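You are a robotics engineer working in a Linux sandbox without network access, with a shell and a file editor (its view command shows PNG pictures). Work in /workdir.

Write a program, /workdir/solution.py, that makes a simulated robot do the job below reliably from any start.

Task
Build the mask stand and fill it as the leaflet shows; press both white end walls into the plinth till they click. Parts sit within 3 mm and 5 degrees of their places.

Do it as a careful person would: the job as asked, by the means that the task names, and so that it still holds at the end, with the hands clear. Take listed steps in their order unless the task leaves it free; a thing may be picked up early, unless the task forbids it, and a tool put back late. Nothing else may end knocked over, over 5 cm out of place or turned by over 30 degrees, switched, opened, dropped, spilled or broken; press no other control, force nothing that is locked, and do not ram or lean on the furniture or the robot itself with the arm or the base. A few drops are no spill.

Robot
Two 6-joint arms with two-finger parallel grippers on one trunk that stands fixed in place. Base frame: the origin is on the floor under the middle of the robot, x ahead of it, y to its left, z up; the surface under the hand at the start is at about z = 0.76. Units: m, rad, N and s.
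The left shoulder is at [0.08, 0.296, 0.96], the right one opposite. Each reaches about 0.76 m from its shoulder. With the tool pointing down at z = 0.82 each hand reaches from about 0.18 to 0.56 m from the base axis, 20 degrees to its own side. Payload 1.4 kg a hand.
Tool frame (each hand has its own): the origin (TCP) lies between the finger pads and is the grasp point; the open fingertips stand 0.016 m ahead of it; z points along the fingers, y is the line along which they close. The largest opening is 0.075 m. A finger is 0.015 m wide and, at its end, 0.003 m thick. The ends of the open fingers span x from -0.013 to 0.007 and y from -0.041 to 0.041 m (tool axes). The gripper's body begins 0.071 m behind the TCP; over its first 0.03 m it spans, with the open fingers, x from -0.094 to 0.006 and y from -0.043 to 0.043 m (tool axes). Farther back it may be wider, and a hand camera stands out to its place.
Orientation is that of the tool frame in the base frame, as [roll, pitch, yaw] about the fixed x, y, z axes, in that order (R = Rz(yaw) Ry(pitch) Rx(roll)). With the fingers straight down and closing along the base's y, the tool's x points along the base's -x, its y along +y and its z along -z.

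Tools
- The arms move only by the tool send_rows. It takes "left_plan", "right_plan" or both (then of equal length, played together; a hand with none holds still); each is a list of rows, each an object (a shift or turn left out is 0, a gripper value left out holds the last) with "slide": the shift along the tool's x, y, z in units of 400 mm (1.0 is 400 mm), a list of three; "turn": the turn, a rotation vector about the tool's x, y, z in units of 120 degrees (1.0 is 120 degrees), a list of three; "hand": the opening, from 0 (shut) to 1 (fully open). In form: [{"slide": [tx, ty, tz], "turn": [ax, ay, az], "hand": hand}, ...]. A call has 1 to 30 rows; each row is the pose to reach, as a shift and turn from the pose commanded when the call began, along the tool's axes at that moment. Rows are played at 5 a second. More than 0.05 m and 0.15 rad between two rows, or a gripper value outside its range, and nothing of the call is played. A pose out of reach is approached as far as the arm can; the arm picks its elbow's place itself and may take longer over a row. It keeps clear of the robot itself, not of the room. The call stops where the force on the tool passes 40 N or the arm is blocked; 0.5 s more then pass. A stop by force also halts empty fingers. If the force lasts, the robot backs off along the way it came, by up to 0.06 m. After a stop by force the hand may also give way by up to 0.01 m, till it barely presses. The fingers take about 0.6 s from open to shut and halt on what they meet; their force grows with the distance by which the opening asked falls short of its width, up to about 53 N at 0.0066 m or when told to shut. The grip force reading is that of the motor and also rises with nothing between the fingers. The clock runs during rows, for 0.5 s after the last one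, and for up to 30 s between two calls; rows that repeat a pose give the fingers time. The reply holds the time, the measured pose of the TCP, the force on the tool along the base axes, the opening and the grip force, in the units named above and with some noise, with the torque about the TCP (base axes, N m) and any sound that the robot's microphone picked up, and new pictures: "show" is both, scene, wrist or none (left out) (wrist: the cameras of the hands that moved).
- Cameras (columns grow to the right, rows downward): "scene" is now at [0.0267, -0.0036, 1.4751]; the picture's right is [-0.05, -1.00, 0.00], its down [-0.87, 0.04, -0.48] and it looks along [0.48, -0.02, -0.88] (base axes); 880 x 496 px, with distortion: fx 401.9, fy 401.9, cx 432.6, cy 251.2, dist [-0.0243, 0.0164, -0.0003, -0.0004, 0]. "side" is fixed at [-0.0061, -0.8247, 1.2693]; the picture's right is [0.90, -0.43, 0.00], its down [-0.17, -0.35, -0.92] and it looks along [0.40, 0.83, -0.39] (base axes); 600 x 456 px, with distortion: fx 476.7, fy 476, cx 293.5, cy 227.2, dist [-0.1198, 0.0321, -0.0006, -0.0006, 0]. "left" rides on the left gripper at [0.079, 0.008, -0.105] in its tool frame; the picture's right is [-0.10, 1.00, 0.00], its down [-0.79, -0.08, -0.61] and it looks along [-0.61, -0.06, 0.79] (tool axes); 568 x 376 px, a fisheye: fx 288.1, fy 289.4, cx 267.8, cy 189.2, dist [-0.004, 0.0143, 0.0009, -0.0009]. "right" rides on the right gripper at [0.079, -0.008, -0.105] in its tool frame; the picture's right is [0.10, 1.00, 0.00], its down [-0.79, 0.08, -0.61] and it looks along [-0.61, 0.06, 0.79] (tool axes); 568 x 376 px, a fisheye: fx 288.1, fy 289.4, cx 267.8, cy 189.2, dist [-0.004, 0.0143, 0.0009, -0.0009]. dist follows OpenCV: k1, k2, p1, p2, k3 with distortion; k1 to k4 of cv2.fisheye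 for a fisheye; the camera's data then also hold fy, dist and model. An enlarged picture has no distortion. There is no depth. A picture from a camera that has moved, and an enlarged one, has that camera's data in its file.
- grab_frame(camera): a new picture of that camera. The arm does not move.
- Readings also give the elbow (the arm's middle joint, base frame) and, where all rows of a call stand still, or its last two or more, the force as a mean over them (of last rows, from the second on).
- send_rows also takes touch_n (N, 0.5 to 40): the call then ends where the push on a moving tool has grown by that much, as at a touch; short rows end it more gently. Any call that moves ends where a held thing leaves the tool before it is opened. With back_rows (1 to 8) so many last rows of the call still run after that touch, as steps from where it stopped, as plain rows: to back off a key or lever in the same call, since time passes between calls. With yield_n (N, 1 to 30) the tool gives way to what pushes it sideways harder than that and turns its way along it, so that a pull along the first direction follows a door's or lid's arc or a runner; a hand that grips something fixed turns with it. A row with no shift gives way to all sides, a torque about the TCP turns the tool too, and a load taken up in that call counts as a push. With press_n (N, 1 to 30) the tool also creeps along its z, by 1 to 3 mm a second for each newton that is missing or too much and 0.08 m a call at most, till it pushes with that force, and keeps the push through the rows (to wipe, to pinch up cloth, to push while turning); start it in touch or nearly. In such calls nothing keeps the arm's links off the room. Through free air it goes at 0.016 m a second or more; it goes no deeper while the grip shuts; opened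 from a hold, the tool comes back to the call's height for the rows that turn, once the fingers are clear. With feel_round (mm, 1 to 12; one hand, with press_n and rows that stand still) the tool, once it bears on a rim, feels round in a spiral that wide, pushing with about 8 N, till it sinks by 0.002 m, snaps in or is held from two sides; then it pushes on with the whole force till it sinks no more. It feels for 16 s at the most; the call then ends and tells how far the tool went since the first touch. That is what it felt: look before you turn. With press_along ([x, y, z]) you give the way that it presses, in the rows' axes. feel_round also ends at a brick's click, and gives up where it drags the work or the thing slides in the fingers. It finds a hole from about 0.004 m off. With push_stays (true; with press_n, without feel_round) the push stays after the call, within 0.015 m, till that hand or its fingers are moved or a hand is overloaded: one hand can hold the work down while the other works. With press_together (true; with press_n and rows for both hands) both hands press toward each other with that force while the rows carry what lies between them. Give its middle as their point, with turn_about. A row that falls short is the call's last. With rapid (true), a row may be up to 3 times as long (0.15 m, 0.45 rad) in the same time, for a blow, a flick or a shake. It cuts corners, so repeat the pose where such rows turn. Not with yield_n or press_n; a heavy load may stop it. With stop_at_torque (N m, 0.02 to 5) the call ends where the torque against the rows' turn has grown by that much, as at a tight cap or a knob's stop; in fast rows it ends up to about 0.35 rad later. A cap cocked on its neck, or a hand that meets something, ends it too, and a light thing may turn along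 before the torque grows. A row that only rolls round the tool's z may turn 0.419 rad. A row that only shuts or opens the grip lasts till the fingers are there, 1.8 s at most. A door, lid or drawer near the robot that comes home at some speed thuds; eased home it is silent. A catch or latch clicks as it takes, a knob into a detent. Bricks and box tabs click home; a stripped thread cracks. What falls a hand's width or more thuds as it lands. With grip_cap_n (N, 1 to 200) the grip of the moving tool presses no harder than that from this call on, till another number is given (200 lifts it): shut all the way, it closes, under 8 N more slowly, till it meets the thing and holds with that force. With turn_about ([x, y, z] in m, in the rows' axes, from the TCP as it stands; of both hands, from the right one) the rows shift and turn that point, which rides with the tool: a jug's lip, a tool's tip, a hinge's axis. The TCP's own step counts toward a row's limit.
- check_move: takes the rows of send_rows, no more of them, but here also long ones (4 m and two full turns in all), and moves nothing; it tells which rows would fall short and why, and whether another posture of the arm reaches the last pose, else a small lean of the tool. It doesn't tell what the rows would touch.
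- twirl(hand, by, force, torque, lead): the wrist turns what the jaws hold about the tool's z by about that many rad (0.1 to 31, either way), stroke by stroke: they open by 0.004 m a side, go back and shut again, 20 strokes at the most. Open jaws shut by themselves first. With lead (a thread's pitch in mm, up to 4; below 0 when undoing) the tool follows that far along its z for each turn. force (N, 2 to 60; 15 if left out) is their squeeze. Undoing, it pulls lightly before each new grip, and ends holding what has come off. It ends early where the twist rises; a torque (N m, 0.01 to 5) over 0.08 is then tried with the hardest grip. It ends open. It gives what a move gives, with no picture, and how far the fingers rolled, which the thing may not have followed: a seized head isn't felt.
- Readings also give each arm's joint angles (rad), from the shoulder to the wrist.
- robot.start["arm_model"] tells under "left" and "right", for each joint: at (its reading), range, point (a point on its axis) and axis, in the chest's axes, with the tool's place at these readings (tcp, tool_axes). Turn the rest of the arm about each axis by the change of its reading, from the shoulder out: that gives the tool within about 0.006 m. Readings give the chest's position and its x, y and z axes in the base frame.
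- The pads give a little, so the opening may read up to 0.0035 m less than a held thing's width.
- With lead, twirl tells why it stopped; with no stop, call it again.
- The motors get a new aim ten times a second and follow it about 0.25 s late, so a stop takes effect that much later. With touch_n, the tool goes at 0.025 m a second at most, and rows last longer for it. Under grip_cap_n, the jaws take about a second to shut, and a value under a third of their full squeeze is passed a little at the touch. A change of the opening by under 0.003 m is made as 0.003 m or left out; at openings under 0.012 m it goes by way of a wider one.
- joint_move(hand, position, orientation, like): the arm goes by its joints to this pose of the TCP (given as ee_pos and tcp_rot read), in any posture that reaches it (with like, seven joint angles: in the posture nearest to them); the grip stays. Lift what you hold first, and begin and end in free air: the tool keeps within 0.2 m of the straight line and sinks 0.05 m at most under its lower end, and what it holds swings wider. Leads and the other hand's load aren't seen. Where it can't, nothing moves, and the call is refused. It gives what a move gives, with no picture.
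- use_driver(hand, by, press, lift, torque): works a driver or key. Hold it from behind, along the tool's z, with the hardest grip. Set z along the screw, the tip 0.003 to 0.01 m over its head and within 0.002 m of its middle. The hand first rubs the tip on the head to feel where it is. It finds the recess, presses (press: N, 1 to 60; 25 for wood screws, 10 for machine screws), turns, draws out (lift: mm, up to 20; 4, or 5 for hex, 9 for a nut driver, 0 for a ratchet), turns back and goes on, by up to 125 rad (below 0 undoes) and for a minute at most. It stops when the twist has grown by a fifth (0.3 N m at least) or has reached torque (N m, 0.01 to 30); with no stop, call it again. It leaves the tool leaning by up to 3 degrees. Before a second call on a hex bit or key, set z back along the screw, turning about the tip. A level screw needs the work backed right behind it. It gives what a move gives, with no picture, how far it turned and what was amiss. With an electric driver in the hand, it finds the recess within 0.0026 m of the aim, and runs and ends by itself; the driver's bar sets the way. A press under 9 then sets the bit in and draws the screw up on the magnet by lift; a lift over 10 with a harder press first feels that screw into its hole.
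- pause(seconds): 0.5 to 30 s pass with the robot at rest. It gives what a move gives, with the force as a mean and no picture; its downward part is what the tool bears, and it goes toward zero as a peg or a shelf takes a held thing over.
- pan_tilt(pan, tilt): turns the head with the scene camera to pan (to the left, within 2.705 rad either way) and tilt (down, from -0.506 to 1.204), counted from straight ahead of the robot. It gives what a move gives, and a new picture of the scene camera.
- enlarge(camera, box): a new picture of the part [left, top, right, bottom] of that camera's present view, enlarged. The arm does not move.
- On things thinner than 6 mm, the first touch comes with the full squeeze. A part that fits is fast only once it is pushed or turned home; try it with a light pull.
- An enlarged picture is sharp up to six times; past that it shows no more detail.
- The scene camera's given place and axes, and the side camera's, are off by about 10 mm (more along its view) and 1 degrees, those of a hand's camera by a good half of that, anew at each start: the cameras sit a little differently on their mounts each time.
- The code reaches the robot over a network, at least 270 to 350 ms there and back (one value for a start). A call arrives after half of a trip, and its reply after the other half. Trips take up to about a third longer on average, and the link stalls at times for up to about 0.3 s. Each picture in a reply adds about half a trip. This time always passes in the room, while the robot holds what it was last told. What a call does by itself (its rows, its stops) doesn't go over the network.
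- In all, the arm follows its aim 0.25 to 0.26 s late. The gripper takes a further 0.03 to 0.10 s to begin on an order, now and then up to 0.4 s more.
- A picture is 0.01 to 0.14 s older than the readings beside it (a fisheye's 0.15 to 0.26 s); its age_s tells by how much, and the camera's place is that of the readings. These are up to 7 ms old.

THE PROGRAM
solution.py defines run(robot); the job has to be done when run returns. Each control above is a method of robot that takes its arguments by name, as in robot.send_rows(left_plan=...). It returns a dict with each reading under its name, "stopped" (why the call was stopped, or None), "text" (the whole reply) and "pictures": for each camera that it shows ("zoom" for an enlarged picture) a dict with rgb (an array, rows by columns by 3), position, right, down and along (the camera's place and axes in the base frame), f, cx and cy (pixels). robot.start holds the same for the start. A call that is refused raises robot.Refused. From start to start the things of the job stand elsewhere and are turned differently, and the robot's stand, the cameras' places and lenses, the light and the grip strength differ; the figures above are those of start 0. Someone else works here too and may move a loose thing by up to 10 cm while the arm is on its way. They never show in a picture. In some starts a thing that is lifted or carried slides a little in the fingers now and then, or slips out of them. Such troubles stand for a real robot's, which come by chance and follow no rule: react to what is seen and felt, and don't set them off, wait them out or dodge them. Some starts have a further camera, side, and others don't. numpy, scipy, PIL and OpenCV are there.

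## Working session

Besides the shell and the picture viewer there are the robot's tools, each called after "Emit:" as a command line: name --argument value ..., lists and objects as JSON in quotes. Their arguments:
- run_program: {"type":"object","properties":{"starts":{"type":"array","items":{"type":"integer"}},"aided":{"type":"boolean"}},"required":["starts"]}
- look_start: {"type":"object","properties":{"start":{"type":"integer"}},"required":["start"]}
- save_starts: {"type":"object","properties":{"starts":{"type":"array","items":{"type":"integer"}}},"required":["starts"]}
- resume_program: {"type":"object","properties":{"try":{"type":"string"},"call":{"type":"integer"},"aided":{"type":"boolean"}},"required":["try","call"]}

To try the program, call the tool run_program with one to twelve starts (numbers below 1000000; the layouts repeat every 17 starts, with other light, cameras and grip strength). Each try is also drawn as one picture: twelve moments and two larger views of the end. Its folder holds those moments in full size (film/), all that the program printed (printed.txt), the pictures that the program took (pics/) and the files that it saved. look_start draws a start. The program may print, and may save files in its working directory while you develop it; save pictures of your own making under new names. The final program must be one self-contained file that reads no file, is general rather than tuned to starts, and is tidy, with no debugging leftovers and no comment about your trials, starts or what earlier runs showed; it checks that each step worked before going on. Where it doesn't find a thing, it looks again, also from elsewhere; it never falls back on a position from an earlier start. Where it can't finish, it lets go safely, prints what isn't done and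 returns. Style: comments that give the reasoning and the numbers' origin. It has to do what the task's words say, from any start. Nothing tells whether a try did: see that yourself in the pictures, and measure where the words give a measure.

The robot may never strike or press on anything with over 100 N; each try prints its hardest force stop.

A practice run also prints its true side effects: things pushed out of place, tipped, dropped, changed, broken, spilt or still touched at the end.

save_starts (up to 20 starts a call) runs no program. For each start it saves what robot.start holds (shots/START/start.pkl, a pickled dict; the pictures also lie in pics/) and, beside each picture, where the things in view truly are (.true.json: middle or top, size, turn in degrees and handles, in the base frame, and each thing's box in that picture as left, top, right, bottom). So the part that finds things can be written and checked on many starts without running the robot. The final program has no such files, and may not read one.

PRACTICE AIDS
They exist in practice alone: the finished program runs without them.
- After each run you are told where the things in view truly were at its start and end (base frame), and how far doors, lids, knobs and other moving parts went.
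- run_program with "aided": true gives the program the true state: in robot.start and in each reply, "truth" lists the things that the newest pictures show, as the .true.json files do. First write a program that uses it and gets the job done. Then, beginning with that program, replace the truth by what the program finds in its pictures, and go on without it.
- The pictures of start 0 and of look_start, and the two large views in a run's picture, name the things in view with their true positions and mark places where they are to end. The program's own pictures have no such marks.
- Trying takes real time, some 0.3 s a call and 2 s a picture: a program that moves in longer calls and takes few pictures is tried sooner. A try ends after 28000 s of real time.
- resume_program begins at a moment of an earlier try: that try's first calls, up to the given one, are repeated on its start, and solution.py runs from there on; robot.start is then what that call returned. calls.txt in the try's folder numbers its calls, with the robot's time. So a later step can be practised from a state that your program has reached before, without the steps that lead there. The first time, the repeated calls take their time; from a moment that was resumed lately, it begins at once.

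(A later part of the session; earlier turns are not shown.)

Emit:
run_program --starts '[1715,1732,1749,1766,1783,1800,1712,1729]' --aided true

```text
start 1715: the program ran to its end; ended at 199 s after 75 calls; force stops 2, the hardest at 40 N; side effects: none; picture: runs/057_start1715/film.png
truly, at the start (base frame, m): green panel middle [0.4, 0.317, 0.794], turned -90.0 degrees; orange panel middle [0.455, 0.317, 0.8], turned -90.0 degrees; blue panel middle [0.51, 0.317, 0.806], turned -90.0 degrees; yellow mask bundle middle [0.708, 0.13, 0.789], turned -90.0 degrees; blue mask bundle middle [0.654, 0.405, 0.817], turned -85.0 degrees; header rail middle [0.535, -0.258, 0.793], turned -14.0 degrees; grooved end wall middle [0.455, -0.11, 0.836], turned -90.0 degrees; grooved end wall middle [0.455, -0.195, 0.836], turned -90.0 degrees; mask stand plinth middle [0.475, 0.07, 0.782], turned -90.0 degrees; grey parts board middle [0.515, 0.08, 0.773], turned -90.0 degrees; wet wipe pack middle [0.434, 0.588, 0.785], turned -40.0 degrees; travel wipe sachet middle [0.453, 0.638, 0.815], turned -78.0 degrees; travel wipe sachet middle [0.383, 0.766, 0.766], turned -126.0 degrees; wet wipe pack middle [0.514, 0.659, 0.785], turned -37.0 degrees; travel wipe sachet middle [0.403, 0.797, 0.778], turned -114.0 degrees
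truly, at the end (base frame, m): green panel middle [0.4, 0.317, 0.794], turned -90.0 degrees; orange panel middle [0.455, 0.317, 0.8], turned -90.0 degrees; blue panel middle [0.51, 0.317, 0.806], turned -90.0 degrees; yellow mask bundle middle [0.713, 0.131, 0.776], turned -90.0 degrees; blue mask bundle middle [0.654, 0.405, 0.817], turned -85.0 degrees; header rail middle [0.535, -0.258, 0.793], turned -14.0 degrees; grooved end wall middle [0.455, -0.11, 0.836], turned -90.0 degrees; grooved end wall middle [0.455, -0.195, 0.836], turned -90.0 degrees; mask stand leaflet middle [0.858, 0.035, 0.893], turned -93.0 degrees; grey parts board middle [0.515, 0.08, 0.773], turned -90.0 degrees; mask stand plinth middle [0.475, 0.07, 0.782], turned -90.0 degrees; packing card middle [0.6, -0.61, 0.76], turned -86.0 degrees; kitchen scale tare button middle [0.654, -0.455, 0.779], slid to -0.0 (shut 0.0, open 0.002); wet wipe pack middle [0.708, 0.562, 0.785], turned -4.0 degrees; gel stand foot middle [0.708, 0.07, 0.383], turned -90.0 degrees; bottle cradle middle [0.656, 0.21, 0.386], turned -90.0 degrees
truly, parts that move: kitchen scale tare button slides from 0 (shut) to 2 (open) mm: -0 at the start, -0 to -0 on the way, -0 at the end
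# 0 [(84, [0.711, 0.131, 0.781])]
# 1 [(90, [0.713, 0.131, 0.776])]
# 2 [(90, [0.713, 0.131, 0.776])]

start 1732: the program ran to its end; ended at 173 s after 59 calls; force stops 2, the hardest at 40 N; side effects: none; picture: runs/057_start1732/film.png
truly, at the start (base frame, m): green panel middle [0.4, 0.317, 0.794], turned -90.0 degrees; orange panel middle [0.455, 0.317, 0.8], turned -90.0 degrees; blue panel middle [0.51, 0.318, 0.806], turned -90.0 degrees; yellow mask bundle middle [0.708, 0.13, 0.789], turned -90.0 degrees; blue mask bundle middle [0.654, 0.405, 0.817], turned -85.0 degrees; header rail middle [0.535, -0.258, 0.793], turned -14.0 degrees; grooved end wall middle [0.455, -0.11, 0.836], turned -90.0 degrees; grooved end wall middle [0.455, -0.195, 0.836], turned -90.0 degrees; mask stand plinth middle [0.475, 0.07, 0.782], turned -90.0 degrees; grey parts board middle [0.515, 0.08, 0.773], turned -90.0 degrees; wet wipe pack middle [0.434, 0.588, 0.785], turned -40.0 degrees; travel wipe sachet middle [0.453, 0.638, 0.815], turned -78.0 degrees
truly, at the end (base frame, m): green panel middle [0.399, 0.317, 0.794], turned -90.0 degrees; orange panel middle [0.454, 0.317, 0.8], turned -90.0 degrees; blue panel middle [0.509, 0.317, 0.806], turned -90.0 degrees; yellow mask bundle middle [0.712, 0.131, 0.776], turned -90.0 degrees; blue mask bundle middle [0.653, 0.405, 0.817], turned -85.0 degrees; header rail middle [0.535, -0.258, 0.793], turned -14.0 degrees; grooved end wall middle [0.455, -0.11, 0.836], turned -90.0 degrees; grooved end wall middle [0.455, -0.195, 0.836], turned -90.0 degrees; mask stand leaflet middle [0.85, 0.039, 0.893], turned -91.0 degrees; grey parts board middle [0.514, 0.08, 0.773], turned -90.0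 degrees; mask stand plinth middle [0.475, 0.07, 0.782], turned -90.0 degrees; packing card middle [0.6, -0.61, 0.76], turned -86.0 degrees; wet wipe pack middle [0.708, 0.562, 0.785], turned -4.0 degrees; kitchen scale tare button middle [0.654, -0.455, 0.779], slid to -0.0 (shut 0.0, open 0.002)
truly, parts that move: kitchen scale tare button slides from 0 (shut) to 2 (open) mm: -0 at the start, -0 to -0 on the way, -0 at the end
# 0 [(90, [0.712, 0.131, 0.776])]
# 1 [(90, [0.712, 0.131, 0.776])]
# 2 [(90, [0.712, 0.131, 0.776])]

start 1749: the program ran to its end; ended at 204 s after 81 calls; force stops 2, the hardest at 40 N; side effects: none; picture: runs/057_start1749/film.png
truly, at the start (base frame, m): green panel middle [0.4, 0.317, 0.794], turned -90.0 degrees; orange panel middle [0.455, 0.317, 0.8], turned -90.0 degrees; blue panel middle [0.51, 0.317, 0.806], turned -90.0 degrees; yellow mask bundle middle [0.708, 0.13, 0.789], turned -90.0 degrees; blue mask bundle middle [0.654, 0.405, 0.817], turned -85.0 degrees; header rail middle [0.535, -0.258, 0.793], turned -14.0 degrees; grooved end wall middle [0.455, -0.11, 0.836], turned -90.0 degrees; grooved end wall middle [0.455, -0.195, 0.836], turned -90.0 degrees; mask stand plinth middle [0.475, 0.07, 0.782], turned -90.0 degrees; grey parts board middle [0.515, 0.08, 0.773], turned -90.0 degrees; wet wipe pack middle [0.434, 0.588, 0.785], turned -40.0 degrees; travel wipe sachet middle [0.453, 0.638, 0.815], turned -78.0 degrees
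truly, at the end (base frame, m): green panel middle [0.4, 0.317, 0.794], turned -90.0 degrees; orange panel middle [0.455, 0.317, 0.8], turned -90.0 degrees; blue panel middle [0.509, 0.317, 0.806], turned -90.0 degrees; yellow mask bundle middle [0.712, 0.13, 0.776], turned -90.0 degrees; blue mask bundle middle [0.653, 0.405, 0.817], turned -85.0 degrees; header rail middle [0.535, -0.258, 0.793], turned -14.0 degrees; grooved end wall middle [0.455, -0.11, 0.836], turned -90.0 degrees; grooved end wall middle [0.455, -0.195, 0.836], turned -90.0 degrees; mask stand leaflet middle [0.851, 0.038, 0.893], turned -92.0 degrees; grey parts board middle [0.514, 0.08, 0.773], turned -90.0 degrees; mask stand plinth middle [0.475, 0.07, 0.782], turned -90.0 degrees; packing card middle [0.6, -0.61, 0.76], turned -86.0 degrees; kitchen scale tare button middle [0.654, -0.455, 0.779], slid to -0.0 (shut 0.0, open 0.002); wet wipe pack middle [0.708, 0.562, 0.785], turned -4.0 degrees
truly, parts that move: kitchen scale tare button slides from 0 (shut) to 2 (open) mm: -0 at the start, -0 to -0 on the way, -0 at the end
# 0 [(79, [0.71, 0.131, 0.784])]
# 1 [(90, [0.712, 0.13, 0.776])]
# 2 [(90, [0.712, 0.13, 0.776])]

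start 1766: the program ran to its end; ended at 248 s after 99 calls; force stops 3, the hardest at 40 N; side effects: none; picture: runs/057_start1766/film.png
truly, at the start (base frame, m): green panel middle [0.4, 0.317, 0.794], turned -90.0 degrees; orange panel middle [0.455, 0.317, 0.8], turned -90.0 degrees; blue panel middle [0.51, 0.317, 0.806], turned -90.0 degrees; yellow mask bundle middle [0.708, 0.13, 0.789], turned -90.0 degrees; blue mask bundle middle [0.654, 0.405, 0.817], turned -85.0 degrees; header rail middle [0.535, -0.258, 0.793], turned -14.0 degrees; grooved end wall middle [0.455, -0.11, 0.836], turned -90.0 degrees; grooved end wall middle [0.455, -0.195, 0.836], turned -90.0 degrees; mask stand plinth middle [0.475, 0.07, 0.782], turned -90.0 degrees; grey parts board middle [0.515, 0.08, 0.773], turned -90.0 degrees; kitchen scale tare button middle [0.654, -0.455, 0.779], slid to -0.0 (shut 0.0, open 0.002); wet wipe pack middle [0.434, 0.588, 0.785], turned -40.0 degrees; packing card middle [0.6, -0.61, 0.76], turned -86.0 degrees
truly, at the end (base frame, m): green panel middle [0.399, 0.317, 0.794], turned -90.0 degrees; orange panel middle [0.454, 0.317, 0.8], turned -90.0 degrees; blue panel middle [0.509, 0.317, 0.806], turned -90.0 degrees; yellow mask bundle middle [0.712, 0.131, 0.776], turned -90.0 degrees; blue mask bundle middle [0.653, 0.405, 0.817], turned -85.0 degrees; header rail middle [0.535, -0.258, 0.793], turned -14.0 degrees; grooved end wall middle [0.454, -0.11, 0.836], turned -90.0 degrees; grooved end wall middle [0.455, -0.195, 0.836], turned -90.0 degrees; wet wipe pack middle [0.434, 0.588, 0.785], turned -40.0 degrees; travel wipe sachet middle [0.453, 0.638, 0.815], turned -78.0 degrees; wet wipe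 pack middle [0.602, 0.609, 0.836], turned -7.0 degrees; wet wipe pack middle [0.514, 0.659, 0.785], turned -37.0 degrees; packing card middle [0.6, -0.61, 0.76], turned -86.0 degrees; kitchen scale tare button middle [0.654, -0.455, 0.779], slid to -0.0 (shut 0.0, open 0.002); travel wipe sachet middle [0.383, 0.766, 0.766], turned -126.0 degrees; travel wipe sachet middle [0.403, 0.797, 0.778], turned -114.0 degrees
truly, parts that move: kitchen scale tare button slides from 0 (shut) to 2 (open) mm: -0 at the start, -0 to -0 on the way, -0 at the end
# 0 [(88, [0.711, 0.132, 0.78])]
# 1 [(90, [0.712, 0.132, 0.776])]
# 2 [(90, [0.712, 0.131, 0.776])]

start 1783: the program ran to its end; ended at 172 s after 60 calls; force stops 1, the hardest at 40 N; side effects: mask stand leaflet is still touched; picture: runs/057_start1783/film.png
truly, at the start (base frame, m): green panel middle [0.4, 0.317, 0.794], turned -90.0 degrees; orange panel middle [0.455, 0.317, 0.8], turned -90.0 degrees; blue panel middle [0.51, 0.317, 0.806], turned -90.0 degrees; yellow mask bundle middle [0.708, 0.13, 0.789], turned -90.0 degrees; blue mask bundle middle [0.654, 0.405, 0.817], turned -85.0 degrees; header rail middle [0.535, -0.258, 0.793], turned -14.0 degrees; grooved end wall middle [0.455, -0.11, 0.836], turned -90.0 degrees; grooved end wall middle [0.455, -0.195, 0.836], turned -90.0 degrees; wet wipe pack middle [0.434, 0.588, 0.785], turned -40.0 degrees; travel wipe sachet middle [0.453, 0.638, 0.815], turned -78.0 degrees; mask stand plinth middle [0.475, 0.07, 0.782], turned -90.0 degrees; kitchen scale tare button middle [0.654, -0.455, 0.779], slid to -0.0 (shut 0.0, open 0.002); grey parts board middle [0.515, 0.08, 0.773], turned -90.0 degrees; wet wipe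 pack middle [0.602, 0.609, 0.836], turned -7.0 degrees; wet wipe pack middle [0.514, 0.659, 0.785], turned -37.0 degrees; packing card middle [0.6, -0.61, 0.76], turned -86.0 degrees
truly, at the end (base frame, m): green panel middle [0.4, 0.317, 0.794], turned -90.0 degrees; orange panel middle [0.455, 0.317, 0.8], turned -90.0 degrees; blue panel middle [0.51, 0.317, 0.806], turned -90.0 degrees; yellow mask bundle middle [0.712, 0.131, 0.776], turned -90.0 degrees; blue mask bundle middle [0.654, 0.405, 0.817], turned -85.0 degrees; header rail middle [0.535, -0.258, 0.793], turned -14.0 degrees; grooved end wall middle [0.455, -0.11, 0.836], turned -90.0 degrees; grooved end wall middle [0.455, -0.195, 0.836], turned -90.0 degrees; mask stand leaflet middle [0.856, 0.038, 0.893], turned -93.0 degrees; grey parts board middle [0.515, 0.08, 0.773], turned -90.0 degrees; mask stand plinth middle [0.475, 0.07, 0.782], turned -90.0 degrees; packing card middle [0.6, -0.61, 0.76], turned -86.0 degrees; kitchen scale tare button middle [0.654, -0.455, 0.779], slid to -0.0 (shut 0.0, open 0.002); wet wipe pack middle [0.708, 0.562, 0.785], turned -4.0 degrees
truly, parts that move: kitchen scale tare button slides from 0 (shut) to 2 (open) mm: -0 at the start, -0 to -0 on the way, -0 at the end
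# 0 [(86, [0.711, 0.131, 0.781])]
# 1 [(86, [0.711, 0.131, 0.781])]
# 2 [(90, [0.712, 0.131, 0.776])]

start 1800: the program ran to its end; ended at 181 s after 69 calls; force stops 2, the hardest at 40 N; side effects: none; picture: runs/057_start1800/film.png
truly, at the start (base frame, m): green panel middle [0.4, 0.317, 0.794], turned -90.0 degrees; orange panel middle [0.455, 0.317, 0.8], turned -90.0 degrees; blue panel middle [0.51, 0.317, 0.806], turned -90.0 degrees; yellow mask bundle middle [0.708, 0.13, 0.789], turned -90.0 degrees; blue mask bundle middle [0.654, 0.405, 0.817], turned -85.0 degrees; header rail middle [0.535, -0.258, 0.793], turned -14.0 degrees; grooved end wall middle [0.455, -0.11, 0.836], turned -90.0 degrees; grooved end wall middle [0.455, -0.195, 0.836], turned -90.0 degrees; wet wipe pack middle [0.434, 0.588, 0.785], turned -40.0 degrees; travel wipe sachet middle [0.453, 0.638, 0.815], turned -78.0 degrees; kitchen scale tare button middle [0.654, -0.455, 0.779], slid to -0.0 (shut 0.0, open 0.002); travel wipe sachet middle [0.383, 0.766, 0.766], turned -126.0 degrees; wet wipe pack middle [0.514, 0.659, 0.785], turned -37.0 degrees; travel wipe sachet middle [0.403, 0.797, 0.778], turned -114.0 degrees; packing card middle [0.6, -0.61, 0.76], turned -86.0 degrees
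truly, at the end (base frame, m): green panel middle [0.4, 0.317, 0.794], turned -90.0 degrees; orange panel middle [0.455, 0.317, 0.8], turned -90.0 degrees; blue panel middle [0.51, 0.317, 0.806], turned -90.0 degrees; yellow mask bundle middle [0.713, 0.13, 0.776], turned -90.0 degrees; blue mask bundle middle [0.654, 0.405, 0.817], turned -85.0 degrees; header rail middle [0.535, -0.258, 0.793], turned -14.0 degrees; grooved end wall middle [0.455, -0.11, 0.836], turned -90.0 degrees; grooved end wall middle [0.455, -0.195, 0.836], turned -90.0 degrees; mask stand leaflet middle [0.859, 0.034, 0.893], turned -94.0 degrees; grey parts board middle [0.515, 0.08, 0.773], turned -90.0 degrees; mask stand plinth middle [0.475, 0.07, 0.782], turned -90.0 degrees; kitchen scale tare button middle [0.654, -0.455, 0.779], slid to -0.0 (shut 0.0, open 0.002); packing card middle [0.6, -0.61, 0.76], turned -86.0 degrees; wet wipe pack middle [0.708, 0.562, 0.785], turned -4.0 degrees
truly, parts that move: kitchen scale tare button slides from 0 (shut) to 2 (open) mm: -0 at the start, -0 to -0 on the way, -0 at the end
# 0 [(82, [0.711, 0.13, 0.783])]
# 1 [(82, [0.711, 0.13, 0.783])]
# 2 [(90, [0.713, 0.13, 0.776])]

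start 1712: the program ran to its end; ended at 168 s after 60 calls; force stops 0; side effects: none; picture: runs/057_start1712/film.png
truly, at the start (base frame, m): green panel middle [0.3, 0.217, 0.794], turned -90.0 degrees; orange panel middle [0.355, 0.217, 0.8], turned -90.0 degrees; blue panel middle [0.41, 0.217, 0.806], turned -90.0 degrees; yellow mask bundle middle [0.612, 0.021, 0.784], turned -91.0 degrees; blue mask bundle middle [0.499, 0.218, 0.817], turned -111.0 degrees; header rail middle [0.607, -0.221, 0.766], turned 85.0 degrees; grooved end wall middle [0.355, -0.21, 0.836], turned -90.0 degrees; grooved end wall middle [0.355, -0.295, 0.836], turned -90.0 degrees; mask stand plinth middle [0.375, -0.03, 0.782], turned -90.0 degrees; grey parts board middle [0.415, -0.02, 0.773], turned -90.0 degrees; wet wipe pack middle [0.334, 0.488, 0.785], turned -40.0 degrees; kitchen scale tare button middle [0.554, -0.555, 0.779], slid to -0.0 (shut 0.0, open 0.002); travel wipe sachet middle [0.353, 0.538, 0.815], turned -78.0 degrees; wet wipe pack middle [0.502, 0.509, 0.836], turned -7.0 degrees; wet wipe pack middle [0.414, 0.559, 0.785], turned -37.0 degrees; kitchen scale middle [0.64, -0.5, 0.769], turned -90.0 degrees
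truly, at the end (base frame, m): green panel middle [0.3, 0.217, 0.794], turned -90.0 degrees; orange panel middle [0.355, 0.217, 0.8], turned -90.0 degrees; blue panel middle [0.41, 0.217, 0.806], turned -90.0 degrees; yellow mask bundle middle [0.566, 0.021, 0.813], turned -90.0 degrees; blue mask bundle middle [0.499, 0.218, 0.817], turned -111.0 degrees; header rail middle [0.607, -0.221, 0.766], turned 85.0 degrees; grooved end wall middle [0.355, -0.21, 0.836], turned -90.0 degrees; grooved end wall middle [0.355, -0.295, 0.836], turned -90.0 degrees; travel wipe sachet middle [0.353, 0.538, 0.815], turned -78.0 degrees; wet wipe pack middle [0.334, 0.488, 0.785], turned -40.0 degrees; wet wipe pack middle [0.502, 0.509, 0.836], turned -7.0 degrees; wet wipe pack middle [0.414, 0.559, 0.785], turned -37.0 degrees; wet wipe pack middle [0.592, 0.565, 0.876], turned -88.0 degrees; wet wipe pack middle [0.497, 0.648, 0.834], turned -165.0 degrees; wet wipe pack middle [0.464, 0.656, 0.785], turned -33.0 degrees; kitchen scale tare button middle [0.554, -0.555, 0.779], slid to -0.0 (shut 0.0, open 0.002)
truly, parts that move: kitchen scale tare button slides from 0 (shut) to 2 (open) mm: -0 at the start, -0 to -0 on the way, -0 at the end
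# 0 [(0, [0.566, 0.021, 0.813])]

start 1729: the program ran to its end; ended at 237 s after 90 calls; force stops 0; side effects: none; picture: runs/057_start1729/film.png
truly, at the start (base frame, m): green panel middle [0.3, 0.217, 0.794], turned -90.0 degrees; orange panel middle [0.355, 0.217, 0.8], turned -90.0 degrees; blue panel middle [0.41, 0.217, 0.806], turned -90.0 degrees; yellow mask bundle middle [0.612, 0.021, 0.784], turned -91.0 degrees; blue mask bundle middle [0.499, 0.218, 0.817], turned -111.0 degrees; header rail middle [0.607, -0.221, 0.766], turned 85.0 degrees; grooved end wall middle [0.355, -0.21, 0.836], turned -90.0 degrees; grooved end wall middle [0.355, -0.295, 0.836], turned -90.0 degrees; mask stand plinth middle [0.375, -0.03, 0.782], turned -90.0 degrees; grey parts board middle [0.415, -0.02, 0.773], turned -90.0 degrees; wet wipe pack middle [0.334, 0.488, 0.785], turned -40.0 degrees; travel wipe sachet middle [0.353, 0.538, 0.815], turned -78.0 degrees; wet wipe pack middle [0.502, 0.509, 0.836], turned -7.0 degrees; wet wipe pack middle [0.414, 0.559, 0.785], turned -37.0 degrees; wet wipe pack middle [0.608, 0.462, 0.785], turned -4.0 degrees; wet wipe pack middle [0.592, 0.565, 0.876], turned -88.0 degrees
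truly, at the end (base frame, m): green panel middle [0.3, 0.217, 0.794], turned -90.0 degrees; orange panel middle [0.355, 0.217, 0.8], turned -90.0 degrees; blue panel middle [0.41, 0.217, 0.806], turned -90.0 degrees; yellow mask bundle middle [0.567, 0.024, 0.813], turned -90.0 degrees; blue mask bundle middle [0.499, 0.218, 0.817], turned -111.0 degrees; header rail middle [0.607, -0.221, 0.766], turned 85.0 degrees; grooved end wall middle [0.355, -0.21, 0.836], turned -90.0 degrees; grooved end wall middle [0.355, -0.295, 0.836], turned -90.0 degrees; travel wipe sachet middle [0.353, 0.538, 0.815], turned -78.0 degrees; wet wipe pack middle [0.502, 0.509, 0.836], turned -7.0 degrees; wet wipe pack middle [0.334, 0.488, 0.785], turned -40.0 degrees; wet wipe pack middle [0.414, 0.559, 0.785], turned -37.0 degrees; wet wipe pack middle [0.592, 0.565, 0.876], turned -88.0 degrees; wet wipe pack middle [0.497, 0.648, 0.834], turned -165.0 degrees; kitchen scale tare button middle [0.554, -0.555, 0.779], slid to -0.0 (shut 0.0, open 0.002); wet wipe pack middle [0.464, 0.656, 0.785], turned -33.0 degrees
truly, parts that move: kitchen scale tare button slides from 0 (shut) to 2 (open) mm: -0 at the start, -0 to -0 on the way, -0 at the end
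# 0 [(82, [0.613, 0.023, 0.781])]
# 1 [(0, [0.567, 0.024, 0.813])]
```

```bash
cd /workdir; ls runs | tail -30; wc -l src/*.py; cat src/87_fingertips.py
```

```text
054_start158
054_start159
054_start160
054_start163
054_start164
054_start165
054_start168
054_start169
054_start185
055_start170
055_start172
055_start173
055_start175
055_start177
055_start178
055_start181
055_start182
055_start183
055_start184
055_start186
055_start202
056_start202
057_start1712
057_start1715
057_start1729
057_start1732
057_start1749
057_start1766
057_start1783
057_start1800
   113 src/10_geometry.py
    84 src/20_kinematics.py
   145 src/30_shapes.py
    51 src/35_parts.py
   270 src/40_vision.py
    81 src/50_clearance.py
   245 src/55_search.py
   243 src/60_arm.py
   126 src/65_route.py
   303 src/70_bench.py
   252 src/80_grips.py
   127 src/85_survey.py
   350 src/87_fingertips.py
   393 src/90_steps.py
    80 src/99_run.py
  2863 total


# --------------------------------------------- working with the fingertips

# The shut fingers in the tool's frame: they stand 2 mm further out than open
# ones, and are 5 mm thick together at their end and a third more for each
# millimetre behind it.
SHUT_FINGERS = np.vstack([FINGER_SIDE + 2 * MM * Z + np.outer(
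    side * (2.5 * MM + (16 * MM - FINGER_SIDE[:, 2]) / 6), Y) for side in (-1, 1)])
FINGER_RIDGES = np.array(list(product((0, 0.37), (-1 / 6, 1 / 6), [1])))  # towards the end
TIP = np.array([1.5, 0, 18]) * MM
HARDEST_PRESS = 37  # N as the arm reads it; the robot stops at 40


def touching(turns, spot, normal, among=True):
    """Poses of the hand, so turned, that have their fingertips over a spot and
    just touch the plane through it. Only some points of the fingers may count."""
    heights = (SHUT_FINGERS - TIP) @ turns[:, :3, :3].transpose(0, 2, 1) @ normal
    hands = turns.copy()
    hands[:, :3, 3] = (spot - turns[:, :3, :3] @ TIP
                       - np.outer(np.where(among, heights, 0).min(1), normal))
    return hands


def choose_finger(bench, wall):
    """The free arm that can best press on a wall, and its hand's pose. Off the
    middle it takes up to twice the force, so the notch is the best place."""
    ways = []
    for y, z, along, yaws in ((0, 120, 8, (0, 180)), (-28, 130, 15, range(0, 360, 45)),
                              (28, 130, 15, range(0, 360, 45))):
        leans = np.array(list(product(along * np.arange(-2, 3), range(-45, 46, 15), yaws)))
        hands = wall.T @ touching(np.array([spin(X, a) @ spin(Y, b) @ spin(Z, c) @ DOWN
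                                            for a, b, c in leans * DEG]),
                                  np.array([0, y, z]) * MM, Z)
        for arm in (arm for arm in bench.arms if not arm.load):
            obstacles = bench.obstacles(arm, [wall], parked=True)
            # The farther out an arm has to reach, the softer it is.
            costs = (abs(y) / 10 + (leans[:, 0] / 1.5 / along) ** 2 + (leans[:, 1] / 25) ** 2
                     + np.linalg.norm(wall.T[:2, 3] - arm.chain.shoulder[:2]) / 0.05 + sum(
                         awkwardness(arm, at(z=z) @ hands, 0, obstacles) for z in (0.002, 0.03)))
            ways += [(cost, arm, hand) for cost, hand in zip(costs, hands) if cost < np.inf]
    if not ways:
        raise Trouble(f"no hand can press on the {wall.name}")
    return min(ways, key=lambda way: way[0])[1:]


def press_down(bench, arm, most):
    """Press straight down, 4 N harder each time, till a click is heard or the
    hand reads the most that is allowed. Returns the force that was reached."""
    rest, (turns, give) = arm.q + arm.sag, arm.bend(-Z, apply(arm.hand, TIP))
    heard = len(bench.robot.sounds)
    # What the aim leads by, in newtons; up to a third of that is lost on the way.
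    lead, felt, longest = 0, 0, min(1.5 * most, 0.19 / np.linalg.norm(give))
    while felt < most - 1.5 and lead < longest and "snap" not in bench.robot.sounds[heard:]:
        more = 4 if lead else 12
        if (lead + more) * turns[1] > 0.19:
            # A shoulder that trails by more counts as blocked, and is stopped
            # half a second later. If a click is owing, the rest comes at once.
            if bench.robot.latched == 2:
                break
            more = np.inf
        more = min(more, most - felt, longest - lead + 0.1)
        try:
            arm.play(rest + np.outer(lead + more * np.array([0.5, 1, 1, 1, 1]), turns))
        except Trouble:
            arm.regain()
            lead, felt = 0, felt + 0.8 * more
            break
        lead, felt = lead + more, np.linalg.norm(arm.reply[arm.side + "_contact_force"])
        print("push", arm.side, round(lead), round(felt))
    arm.play(rest + np.outer(np.linspace(lead, 0, 5)[1:], turns))
    return felt


def press_on(bench, wall, most):
    """Press on a wall with shut fingers. Returns the force that was reached."""
    if wall.T is None:
        raise Trouble("the plinth is not to be seen")
    arm, hand = choose_finger(bench, wall)
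    spot = inverse(wall.T) @ hand
    bench.park(bench.other(arm))
    bench.travel(arm, at(z=0.025) @ hand, 0)
    bench.look(arm, [bench.plinth, wall], bench.with_plinth(wall))
    # The fingers settle 6 mm over the wall's top, and creep down from there.
    hover = at(z=wall.shape.high[2] + 0.006 - apply(spot, TIP)[2]) @ wall.T @ spot
    for allowed in (0.7, 1.0, 1.3):
        arm.glide(hover, 0.005)
        if np.linalg.norm(gap(hover, arm.hand)[:2]) < allowed * MM:
            break
    arm.creep(arm.joints(line(arm.hand, at(z=-0.003) @ wall.T @ spot, 0.002, 0.01)))
    print("touch", arm.side, apply(spot, TIP) / MM, spot[:3, 2], gap(wall.T @ spot, arm.hand)[:3] / MM)
    resting = arm.hand
    force = press_down(bench, arm, most)
    arm.creep(arm.joints(line(resting, at(z=0.025) @ resting, 0.005, 0.01)))
    print("again", wall.name, arm.side[0], force)
    return force


def click_walls(bench, anyway=False):
    """See to it that both walls have clicked and stay so.

    A nudge at a wall's top can spring its catch. That is heard but can't be
    seen, so after a pop both walls are in doubt. A wall is cleared by a click;
    or, as a click may go unheard, by staying silent under a much harder press
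    than it took at first.
    """
    robot, doubtful = bench.robot, bench.walls
    if robot.latched == 2 and not anyway:
        return
    # While one hand is full, the other may be too far off to succeed.
    for attempt in range(2 if any(arm.load for arm in bench.arms) else 6):
        for wall in doubtful:
            robot.sounds.clear()
            ample, force = min(wall.click_force + 8, HARDEST_PRESS - 4), 0
            try:
                force = press_on(bench, wall, HARDEST_PRESS if attempt else ample + 3)
            except Trouble as trouble:
                print("trouble", trouble)
                with suppress(Trouble):
                    survey(bench)
            if "snap" in robot.sounds and wall.click_force == np.inf:
                wall.click_force = force or HARDEST_PRESS
            if "pop" in robot.sounds:
                doubtful = bench.walls
            firm = attempt and force > ample and wall.click_force < np.inf
            if robot.sounds[-1] == "snap" if robot.sounds else firm:
                doubtful = [other for other in doubtful if other is not wall]
            if robot.latched == 2 and (attempt or not anyway):
                return
        if robot.latched == 2 or not doubtful:
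            robot.latched = 2
            return
    raise Trouble("the walls don't both click")


def lying(bench, part):
    """The board's far edge, the pose of a lying bundle as seen from there,
    and the two lower corners of its foot, the nearer one first. Top and foot
    are alike, so the side towards the board is taken for the foot."""
    edge, middle = bench.board.T @ at(BOARD.high[0]), at(*part.shape.middle)
    T = max((inverse(edge) @ part.T @ middle @ flip @ inverse(middle)
             for flip in [at()] + [spin(axis, np.pi) for axis in (X, Y, Z)]),
            key=lambda T: T[0, 2] - T[2, 0] + T[0, 0] + T[2, 2])
    part.T = edge @ T
    corners = apply(T, part.shape.high * [[1, -1, 0], [1, 1, 0]])
    return edge, T, corners[np.argsort(corners[:, 0])]


# A stroke of the fingers: the spot on a bundle's side where they bear and that
# side's normal, the poses that the bundle goes through, and the force in each.
Stroke = namedtuple("Stroke", "spot normal poses forces")
CLAMP = 4  # N, several times its weight, keeps a bundle between edge and fingers


def shove(bench, part):
    """The stroke that lays a bundle square to the board's far edge and just
    beyond it. Where the leaflet leaves no room, it goes sideways instead."""
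    edge, T, corners = lying(bench, part)
    long, yaw = part.shape.high[1], heading(T[:3, 1]) - 90 * DEG
    # A bar that is pushed near one end turns about the far third of its length.
    pivot = np.array([0.3, 0.7]) @ corners
    ahead = max(0.008 - pivot[0], 0)
    goal = at(ahead) @ turned_about(pivot, Z, -yaw) @ T
    lever = long ** 2 / 3 * yaw / max(goal[0, 3] - T[0, 3], MM)
    spot, normal = np.clip(lever, 0.02 - long, long - 0.02) * Y, -Z
    leaflet = bench.leaflet
    if leaflet.T is not None and Boxes.riding(edge @ goal, part.shape.bounds).clearance(
            Boxes.riding(leaflet.T, LEAFLET.bounds))[0] < 0.003:
        sheet, own = (apply(inverse(edge), thing.corners)[:, 1] for thing in (leaflet, part))
        side = np.copysign(1, own.mean() - sheet.mean())  # the leaflet's nearer end
        far = min((side * sheet).max() + 0.012 - (side * own).min(), 0.09)
        goal = T @ at(y=side * far)
        spot, normal = part.shape.middle - side * long * Y, -side * Y
    poses = edge @ np.array([T] + line(T, goal, 0.003, 0.03))
    return Stroke(spot, normal, poses, np.zeros((len(poses), 3)))


def tip_up(bench, part):
    """The stroke that draws a bundle's foot square against the board's edge
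    and tips it over that, to 75 degrees at first."""
    edge, T, corners = lying(bench, part)
    rise, yaw = np.arcsin(T[2, 2]), heading(T[:3, 1]) - 90 * DEG
    slide = max(corners[0, 0] - BOARD_THICK * MM * np.tan(rise), 0)
    poses = [T] + line(T, at(-slide) @ T, 0.003, 1)
    poses += [turned_about(corners[0] - slide * X, Z, -angle) @ poses[-1]
              for angle in np.linspace(0, yaw, int(abs(yaw) / 0.02) + 2)[1:]]
    tipping = [spin(Y, -angle) @ poses[-1] for angle in np.linspace(0, 75 * DEG - rise, 30)]
    sizes = CLAMP * np.r_[np.zeros(len(poses)), np.linspace(0, 1, 5), np.ones(30)]
    poses = np.array(poses + tipping[:1] * 5 + tipping)
    # The fingers bear 15 mm below the upper face; less where the bundle leans
    # on the leaflet and leaves them little room. To save reach, they bear up to
    # an eighth of its length off the middle, towards the nearer shoulder; any
    # more, and its other end slides down the edge.
    aside = min(apply(inverse(part.T), [arm.chain.shoulder for arm in bench.arms])[:, 1], key=abs)
    spot = np.array([-MM - 0.01 * np.sin(rise), np.clip(aside / 5, *part.shape.bounds[:, 1] / 4),
                     part.shape.high[2]])
    towards = -unit((poses @ at(*spot))[:, :3, 3] * [1, 0, 1]) @ edge[:3, :3].T
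    return Stroke(spot, Z, edge @ poses, sizes[:, None] * towards)


def next_stroke(bench, part):
    _, T, corners = lying(bench, part)
    print("lying", corners.ravel() / MM, T[:3, 2])
    on_board = corners[0, 0] < 0 and corners[0, 2] > -BOARD_THICK * MM / 2
    return shove if on_board or abs(T[0, 1]) > np.sin(16 * DEG) else tip_up


def stroking(part, stroke, T, turns):
    """The poses of the hand, so turned, while the bundle is in a pose."""
    turns = inverse(T) @ turns
    beside = ((SHUT_FINGERS - TIP) @ turns[:, 0, :3].T).T + stroke.spot[0] > part.shape.low[0]
    return T @ touching(turns, stroke.spot, stroke.normal, beside)


def hand_turns(bench, part):
    """For each arm, ways to turn its hand that lean away from its shoulder."""
    return {arm: np.array([
        spin(Z, heading(part.T[:3, 3] - arm.chain.shoulder) + swing * DEG)
        @ spin(Y, -tilt * DEG) @ spin(Z, yaw * DEG) @ DOWN for swing, tilt, yaw in product(
            range(-45, 46, 15), range(0, 61, 3), range(-90, 91, 15))]) for arm in bench.arms}


def choose_stroker(bench, part, stroke, choices):
    """The arm for a stroke, and how its hand is turned throughout. It has to
    lean forward to reach, but fingers that overhang the bundle's upper edge at
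    a slope near 40 degrees slide over it. They may brush the leaflet, which is
    light enough to give way."""
    found, first = [], stroke.poses[0]
    body = np.vstack([HAND_BODY, HAND_CAMERA])
    for arm, turns in choices.items():
        obstacles = bench.obstacles(arm, [part], parked=True)
        firm = bench.obstacles(arm, [part, bench.leaflet], parked=True)
        ridges = FINGER_RIDGES @ (inverse(first) @ turns)[:, :3, :3].transpose(0, 2, 1)
        slope = np.arctan2(ridges @ stroke.normal, ridges @ X).max(1).clip(0)
        costs = (slope / (25 * DEG)) ** 4 + awkwardness(
            arm, stroking(part, stroke, first, turns) @ at(z=-0.04), 0, obstacles, -0.005)
        for T in stroke.poses[np.linspace(0, len(stroke.poses) - 1, 5).astype(int)]:
            can = np.isfinite(costs)
            if can.any():
                hands = stroking(part, stroke, T, turns[can])
                room = Boxes.riding(hands, body).clearance(Boxes.riding(T, part.shape.bounds))
                costs[can] += np.where(room > 0.006, (
                    awkwardness(arm, hands, 0, firm, -MM)
                    + awkwardness(arm, hands, 0, obstacles, -0.025) / 3) / 3, np.inf)
        found.append((costs.min(), arm, turns[costs.argmin()], slope[costs.argmin()]))
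    cost, arm, turn, slope = min(found, key=lambda way: way[0])
    print("stroker", arm.side, "%.1f" % cost, turn[:3, 2], turn[:3, 0], "slope %.0f" % (slope / DEG))
    if cost == np.inf:
        raise Trouble(f"no hand can get at the lying {part.name}")
    return arm, turn[None]


def size_up(bench, arm, part):
    """Fit a bundle that is being tipped, and may be ten degrees off. Its foot
    bears on the board's edge, so it can only turn about that and slide on it."""
    views = [bench.hand_view(arm), bench.head_view(part.corners, 30)]
    hand = Prior(arm.camera, arm.camera.T, 2, 0.5)
    for deg, tries in ((7, 300), (2, 60)):
        T = lying(bench, part)[1]
        x, _, z = apply(inverse(T), T[1, 3] * Y)
        part.T = part.T @ at(z=z)
        fit = Fit(views, bench.things, bench.things, [part, arm.camera],
                  [hand, Prior(part, part.T, (2, 2, 0.3), (0.3, deg, 1), about=at(x))], tries)
    print("sized", "%d %.2f" % fit.support(part))
    return fit.shows(part, 0.65)


def set_upright(bench, arm, part, aim):
    """Go on tipping by sight, from the joints' present aim. The bundle will
    stand up to 13 mm over the edge. It falls back from 4 degrees outward, and
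    also on the rebound from 1 degree inward; so it is left a degree short."""
    for _ in range(5):
        if not size_up(bench, arm, part):
            return
        edge, T, corners = lying(bench, part)
        short = np.arctan2(T[0, 2], T[2, 2]) - DEG
        tip = apply(inverse(edge) @ arm.hand, TIP)
        print("short", round(short / DEG, 1), corners.ravel() / MM, apply(inverse(T), tip) / MM)
        if not 1.5 * DEG < abs(short) < 45 * DEG:
            return
        short *= 0.85  # it goes easier towards the end
        turns = [spin(Y, -angle) for angle in np.linspace(0, short, int(abs(short) / 0.03) + 3)]
        q = arm.joints([shifted(arm.hand, edge[:3, :3] @ (apply(R, tip) - tip)) for R in turns])
        arm.creep(aim + q - q[0], aim)
        aim, part.T = aim + q[-1] - q[0], edge @ turns[-1] @ T


def make_stroke(bench, part):
    kind = next_stroke(bench, part)
    arm, turn = choose_stroker(bench, part, kind(bench, part), hand_turns(bench, part))

    def short_of(far):
        """A pose 4 mm beside the stroke's start, or so far out from there."""
        stroke = kind(bench, part)
        start = shifted(stroking(part, stroke, part.T, turn)[0],
                        0.004 * part.T[:3, :3] @ stroke.normal)
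        return way_out(arm, start, 0, bench.obstacles(arm), far)

    bench.park(bench.other(arm))
    bench.travel(arm, short_of(0.05), 0)
    bench.confirm(arm, part)
    if next_stroke(bench, part) is not kind:
        return
    # The tremor that settles the hand must not shake the leaflet, or a bundle
    # that leans on it sinks. So the hand settles 15 mm out and creeps from there.
    for allowed in (1.5, 2, 3):
        # The looks may show that the arm has less reach than its readings tell.
        hinge = unit(np.cross(part.T[:3, 3] - arm.chain.shoulder, Z))
        turn = choose_stroker(bench, part, kind(bench, part), {arm: np.array(
            [spin(hinge, lean * DEG) @ turn[0] for lean in range(0, 10, 2)])})[1]
        arm.glide(short_of(0.015), 0.005)
        bench.look(arm, [part], part.corners)
        print("start", gap(short_of(0.015), arm.hand)[:3] / MM, part.T[:3, 2])
        if apart(arm.hand, short_of(0.015))[0] < allowed * MM:
            break
    # With the elbow nearly straight, the hand may stop well short at first.
    for _ in range(3):
        arm.creep(arm.joints(line(arm.hand, short_of(0), 0.002, 0.01)))
        print("start0", gap(short_of(0), arm.hand)[:3] / MM, arm.q[2])
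        arm.note(bench.robot.call("pause", seconds=0.5))
        print("start1", gap(short_of(0), arm.hand)[:3] / MM, arm.q[2])
        bench.look(arm, [part], part.corners)
        print("start2", gap(short_of(0), arm.hand)[:3] / MM, part.T[:3, 2])
        if apart(arm.hand, short_of(0))[0] < 3 * MM:
            break
    stroke = kind(bench, part)
    hands = np.vstack([stroking(part, stroke, T, turn) for T in stroke.poses])
    q = arm.joints(hands) + arm.bend(stroke.forces, apply(arm.hand, TIP))[0]
    arm.creep(q)
    print("end", gap(hands[-1], arm.hand)[:3] / MM)
    part.T = stroke.poses[-1]
    # Fingers that have slipped off have sprung away by their lead.
    if kind is tip_up and apart(hands[-1], arm.hand)[0] < 0.018:
        set_upright(bench, arm, part, q[-1])
    clear = shifted(arm.hand, 0.01 * part.T[:3, :3] @ stroke.normal)
    arm.creep(arm.joints([arm.hand] * 2 + line(arm.hand, clear, 0.001, 1)))
    arm.creep(arm.joints(line(clear, way_out(arm, clear, 0, bench.obstacles(arm), 0.035), 0.005, 1)))
    part.T = None
    survey(bench)
    identify(bench, bench.leaflet, bench.head_view())


def stand_up(bench, part):
    """A bundle that lies flat is too big for the fingers. It is stood up
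    against the 10 mm step at the board's far edge."""
    for _ in range(6):
        if part.T is not None and part.T[2, 2] < 0.7:
            make_stroke(bench, part)
    if part.T is None or part.T[2, 2] < 0.7:
        raise Trouble(f"the {part.name} does not stand up")
```

```bash
cd /workdir; for d in runs/057_*; do echo == $d; grep -E "start0|start1|start2|stopped|force stop" $d/log.txt | cut -c1-260 | head -14; done
```

```text
== runs/057_start1712
start0 [3.3  0.95 7.36] 0.562528861797078
start1 [3.31 0.85 7.36] 0.5617757747775733
start2 [3.42 2.76 8.05] [ 0.98 -0.    0.2 ]
start0 [1.66 0.45 4.36] 0.5503176969518419
start1 [1.56 0.45 4.16] 0.5533203417902519
start2 [1.32 0.26 4.31] [ 0.98 -0.01  0.2 ]
start0 [0.72 0.15 2.92] 0.5463182818018436
start1 [0.72 0.05 2.93] 0.5440788953988525
start2 [0.5  0.03 2.68] [ 0.98 -0.01  0.2 ]
== runs/057_start1715
start0 [2.22 2.08 6.38] 0.49242617447967185
start1 [-1.16  2.86 -1.98] 0.508777572074326
start2 [-7.88  4.56  0.2 ] [0.94 0.02 0.35]
  [36] stopped in row 3 (left hand): the force on the tool passed its limit at 40 N (the readings are from after the stop); the commanded pose is now the measured one
trouble the left arm was stopped: stopped in row 3 (left hand): the force on the tool passed its limit at 40 N (the readings are from after the stop); the commanded pose is now the measured one
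  [55] stopped in row 10 (left hand): the force on the tool passed its limit at 40 N (the readings are from after the stop); the commanded pose is now the measured one
trouble the left arm was stopped: stopped in row 10 (left hand): the force on the tool passed its limit at 40 N (the readings are from after the stop); the commanded pose is now the measured one
== runs/057_start1729
start0 [ 0.28 -1.06  3.5 ] 0.70368869328359
start1 [ 0.49 -0.27  2.41] 0.6974226964692396
start2 [ 0.04 -0.26  2.15] [ 0.98 -0.03  0.21]
start0 [ 3.53 -0.5  11.13] 0.4526023765079781
start1 [ 3.53 -0.6  11.23] 0.45098915264073125
start2 [ 3.02  0.95 12.48] [ 0.99 -0.03  0.15]
start0 [-1.19  1.72 -0.49] 0.4683016940895257
start1 [-1.19  1.41  0.01] 0.4592135622844091
start2 [-3.93 -2.21  3.89] [ 1.   -0.03  0.09]
start0 [ 2.32 -1.39  9.39] 0.3415652886780989
start1 [ 2.52 -1.2   9.79] 0.34067768212027705
start2 [-1.26  0.38 10.93] [ 1.   -0.03  0.09]
== runs/057_start1732
start0 [13.25  0.22  1.18] 0.3783017554039474
start1 [  5.84   1.67 -14.07] 0.297858761393895
start2 [ 1.11 -1.16 -7.29] [ 0.95 -0.01  0.3 ]
start0 [11.19 -2.82 53.71] 0.40182939788835736
  [35] stopped (left hand): the force on the tool passed its limit at 40 N (the readings are from after the stop); the commanded pose is now the measured one
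start1 [ 4.02 -1.07 13.39] 0.4862864242174323
start2 [-5.76 -1.42 31.15] [ 0.99 -0.01  0.16]
  [38] stopped in row 17 (left hand): the force on the tool passed its limit at 40 N (the readings are from after the stop); the commanded pose is now the measured one
trouble the left arm was stopped: stopped in row 17 (left hand): the force on the tool passed its limit at 40 N (the readings are from after the stop); the commanded pose is now the measured one
== runs/057_start1749
start0 [-0.52  0.2  -0.52] 0.49656445983912834
start1 [-0.52 -0.2  -0.52] 0.4944235504771992
start2 [-6.83  1.87  0.2 ] [0.93 0.01 0.37]
  [37] stopped in row 5 (left hand): the force on the tool passed its limit at 40 N (the readings are from after the stop); the commanded pose is now the measured one
trouble the left arm was stopped: stopped in row 5 (left hand): the force on the tool passed its limit at 40 N (the readings are from after the stop); the commanded pose is now the measured one
start0 [ 2.44 -0.13  8.89] 0.5321891621025259
start1 [ 2.44 -0.13  8.89] 0.5321891621025259
start2 [-0.73  0.48  9.31] [ 0.95 -0.    0.31]
start0 [ 7.76 -1.15 23.38] 0.4643926524082802
start1 [-0.07  0.76 -3.01] 0.47257856575044377
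start2 [-6.36  2.17  0.14] [ 0.96 -0.01  0.3 ]
  [64] stopped in row 3 (left hand): the force on the tool passed its limit at 40 N (the readings are from after the stop); the commanded pose is now the measured one
trouble the left arm was stopped: stopped in row 3 (left hand): the force on the tool passed its limit at 40 N (the readings are from after the stop); the commanded pose is now the measured one
== runs/057_start1766
start0 [ 0.66 -0.48  7.17] 0.5005031881349666
start1 [ 1.08 -0.48  8.05] 0.4983170713923204
start2 [-6.01  1.12  7.55] [ 0.93 -0.    0.37]
  [36] stopped in row 5 (left hand): the force on the tool passed its limit at 40 N (the readings are from after the stop); the commanded pose is now the measured one
trouble the left arm was stopped: stopped in row 5 (left hand): the force on the tool passed its limit at 40 N (the readings are from after the stop); the commanded pose is now the measured one
start0 [ 5.65  0.1  16.94] 0.5248864551848949
start1 [ 5.65 -0.   16.94] 0.5243125528252999
start2 [ 3.5  -0.08 18.39] [ 1.   -0.01  0.08]
  [59] stopped in row 11 (left hand): the force on the tool passed its limit at 40 N (the readings are from after the stop); the commanded pose is now the measured one
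trouble the left arm was stopped: stopped in row 11 (left hand): the force on the tool passed its limit at 40 N (the readings are from after the stop); the commanded pose is now the measured one
start0 [2.   0.08 7.99] 0.5902490788012422
start1 [ 2.09 -0.02  8.18] 0.5876981207916194
start2 [-3.12 -1.14  8.87] [ 1.   -0.01  0.09]
start0 [ 9.81 -2.94 32.82] 0.47022461074230804
== runs/057_start1783
start0 [1.37 1.69 4.87] 0.5164688686178882
start1 [2.73 1.38 7.93] 0.5072939681824329
start2 [-3.36  2.75  8.55] [ 0.93 -0.    0.37]
  [36] stopped in row 6 (left hand): the force on the tool passed its limit at 40 N (the readings are from after the stop); the commanded pose is now the measured one
trouble the left arm was stopped: stopped in row 6 (left hand): the force on the tool passed its limit at 40 N (the readings are from after the stop); the commanded pose is now the measured one
== runs/057_start1800
start0 [1.38 0.89 4.44] 0.5187156154826489
start1 [1.48 0.89 4.63] 0.5154662189615227
start2 [-5.91  2.81  1.01] [ 0.93 -0.01  0.37]
  [33] stopped in row 5 (left hand): the force on the tool passed its limit at 40 N (the readings are from after the stop); the commanded pose is now the measured one
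trouble the left arm was stopped: stopped in row 5 (left hand): the force on the tool passed its limit at 40 N (the readings are from after the stop); the commanded pose is now the measured one
start0 [ 7.    1.15 21.74] 0.4600784631485506
start1 [-1.94  3.02 -1.39] 0.49667721868713044
start2 [-3.62  3.54 -3.36] [ 1.   -0.    0.08]
  [64] stopped in row 5 (left hand): the force on the tool passed its limit at 40 N (the readings are from after the stop); the commanded pose is now the measured one
trouble the left arm was stopped: stopped in row 5 (left hand): the force on the tool passed its limit at 40 N (the readings are from after the stop); the commanded pose is now the measured one
```

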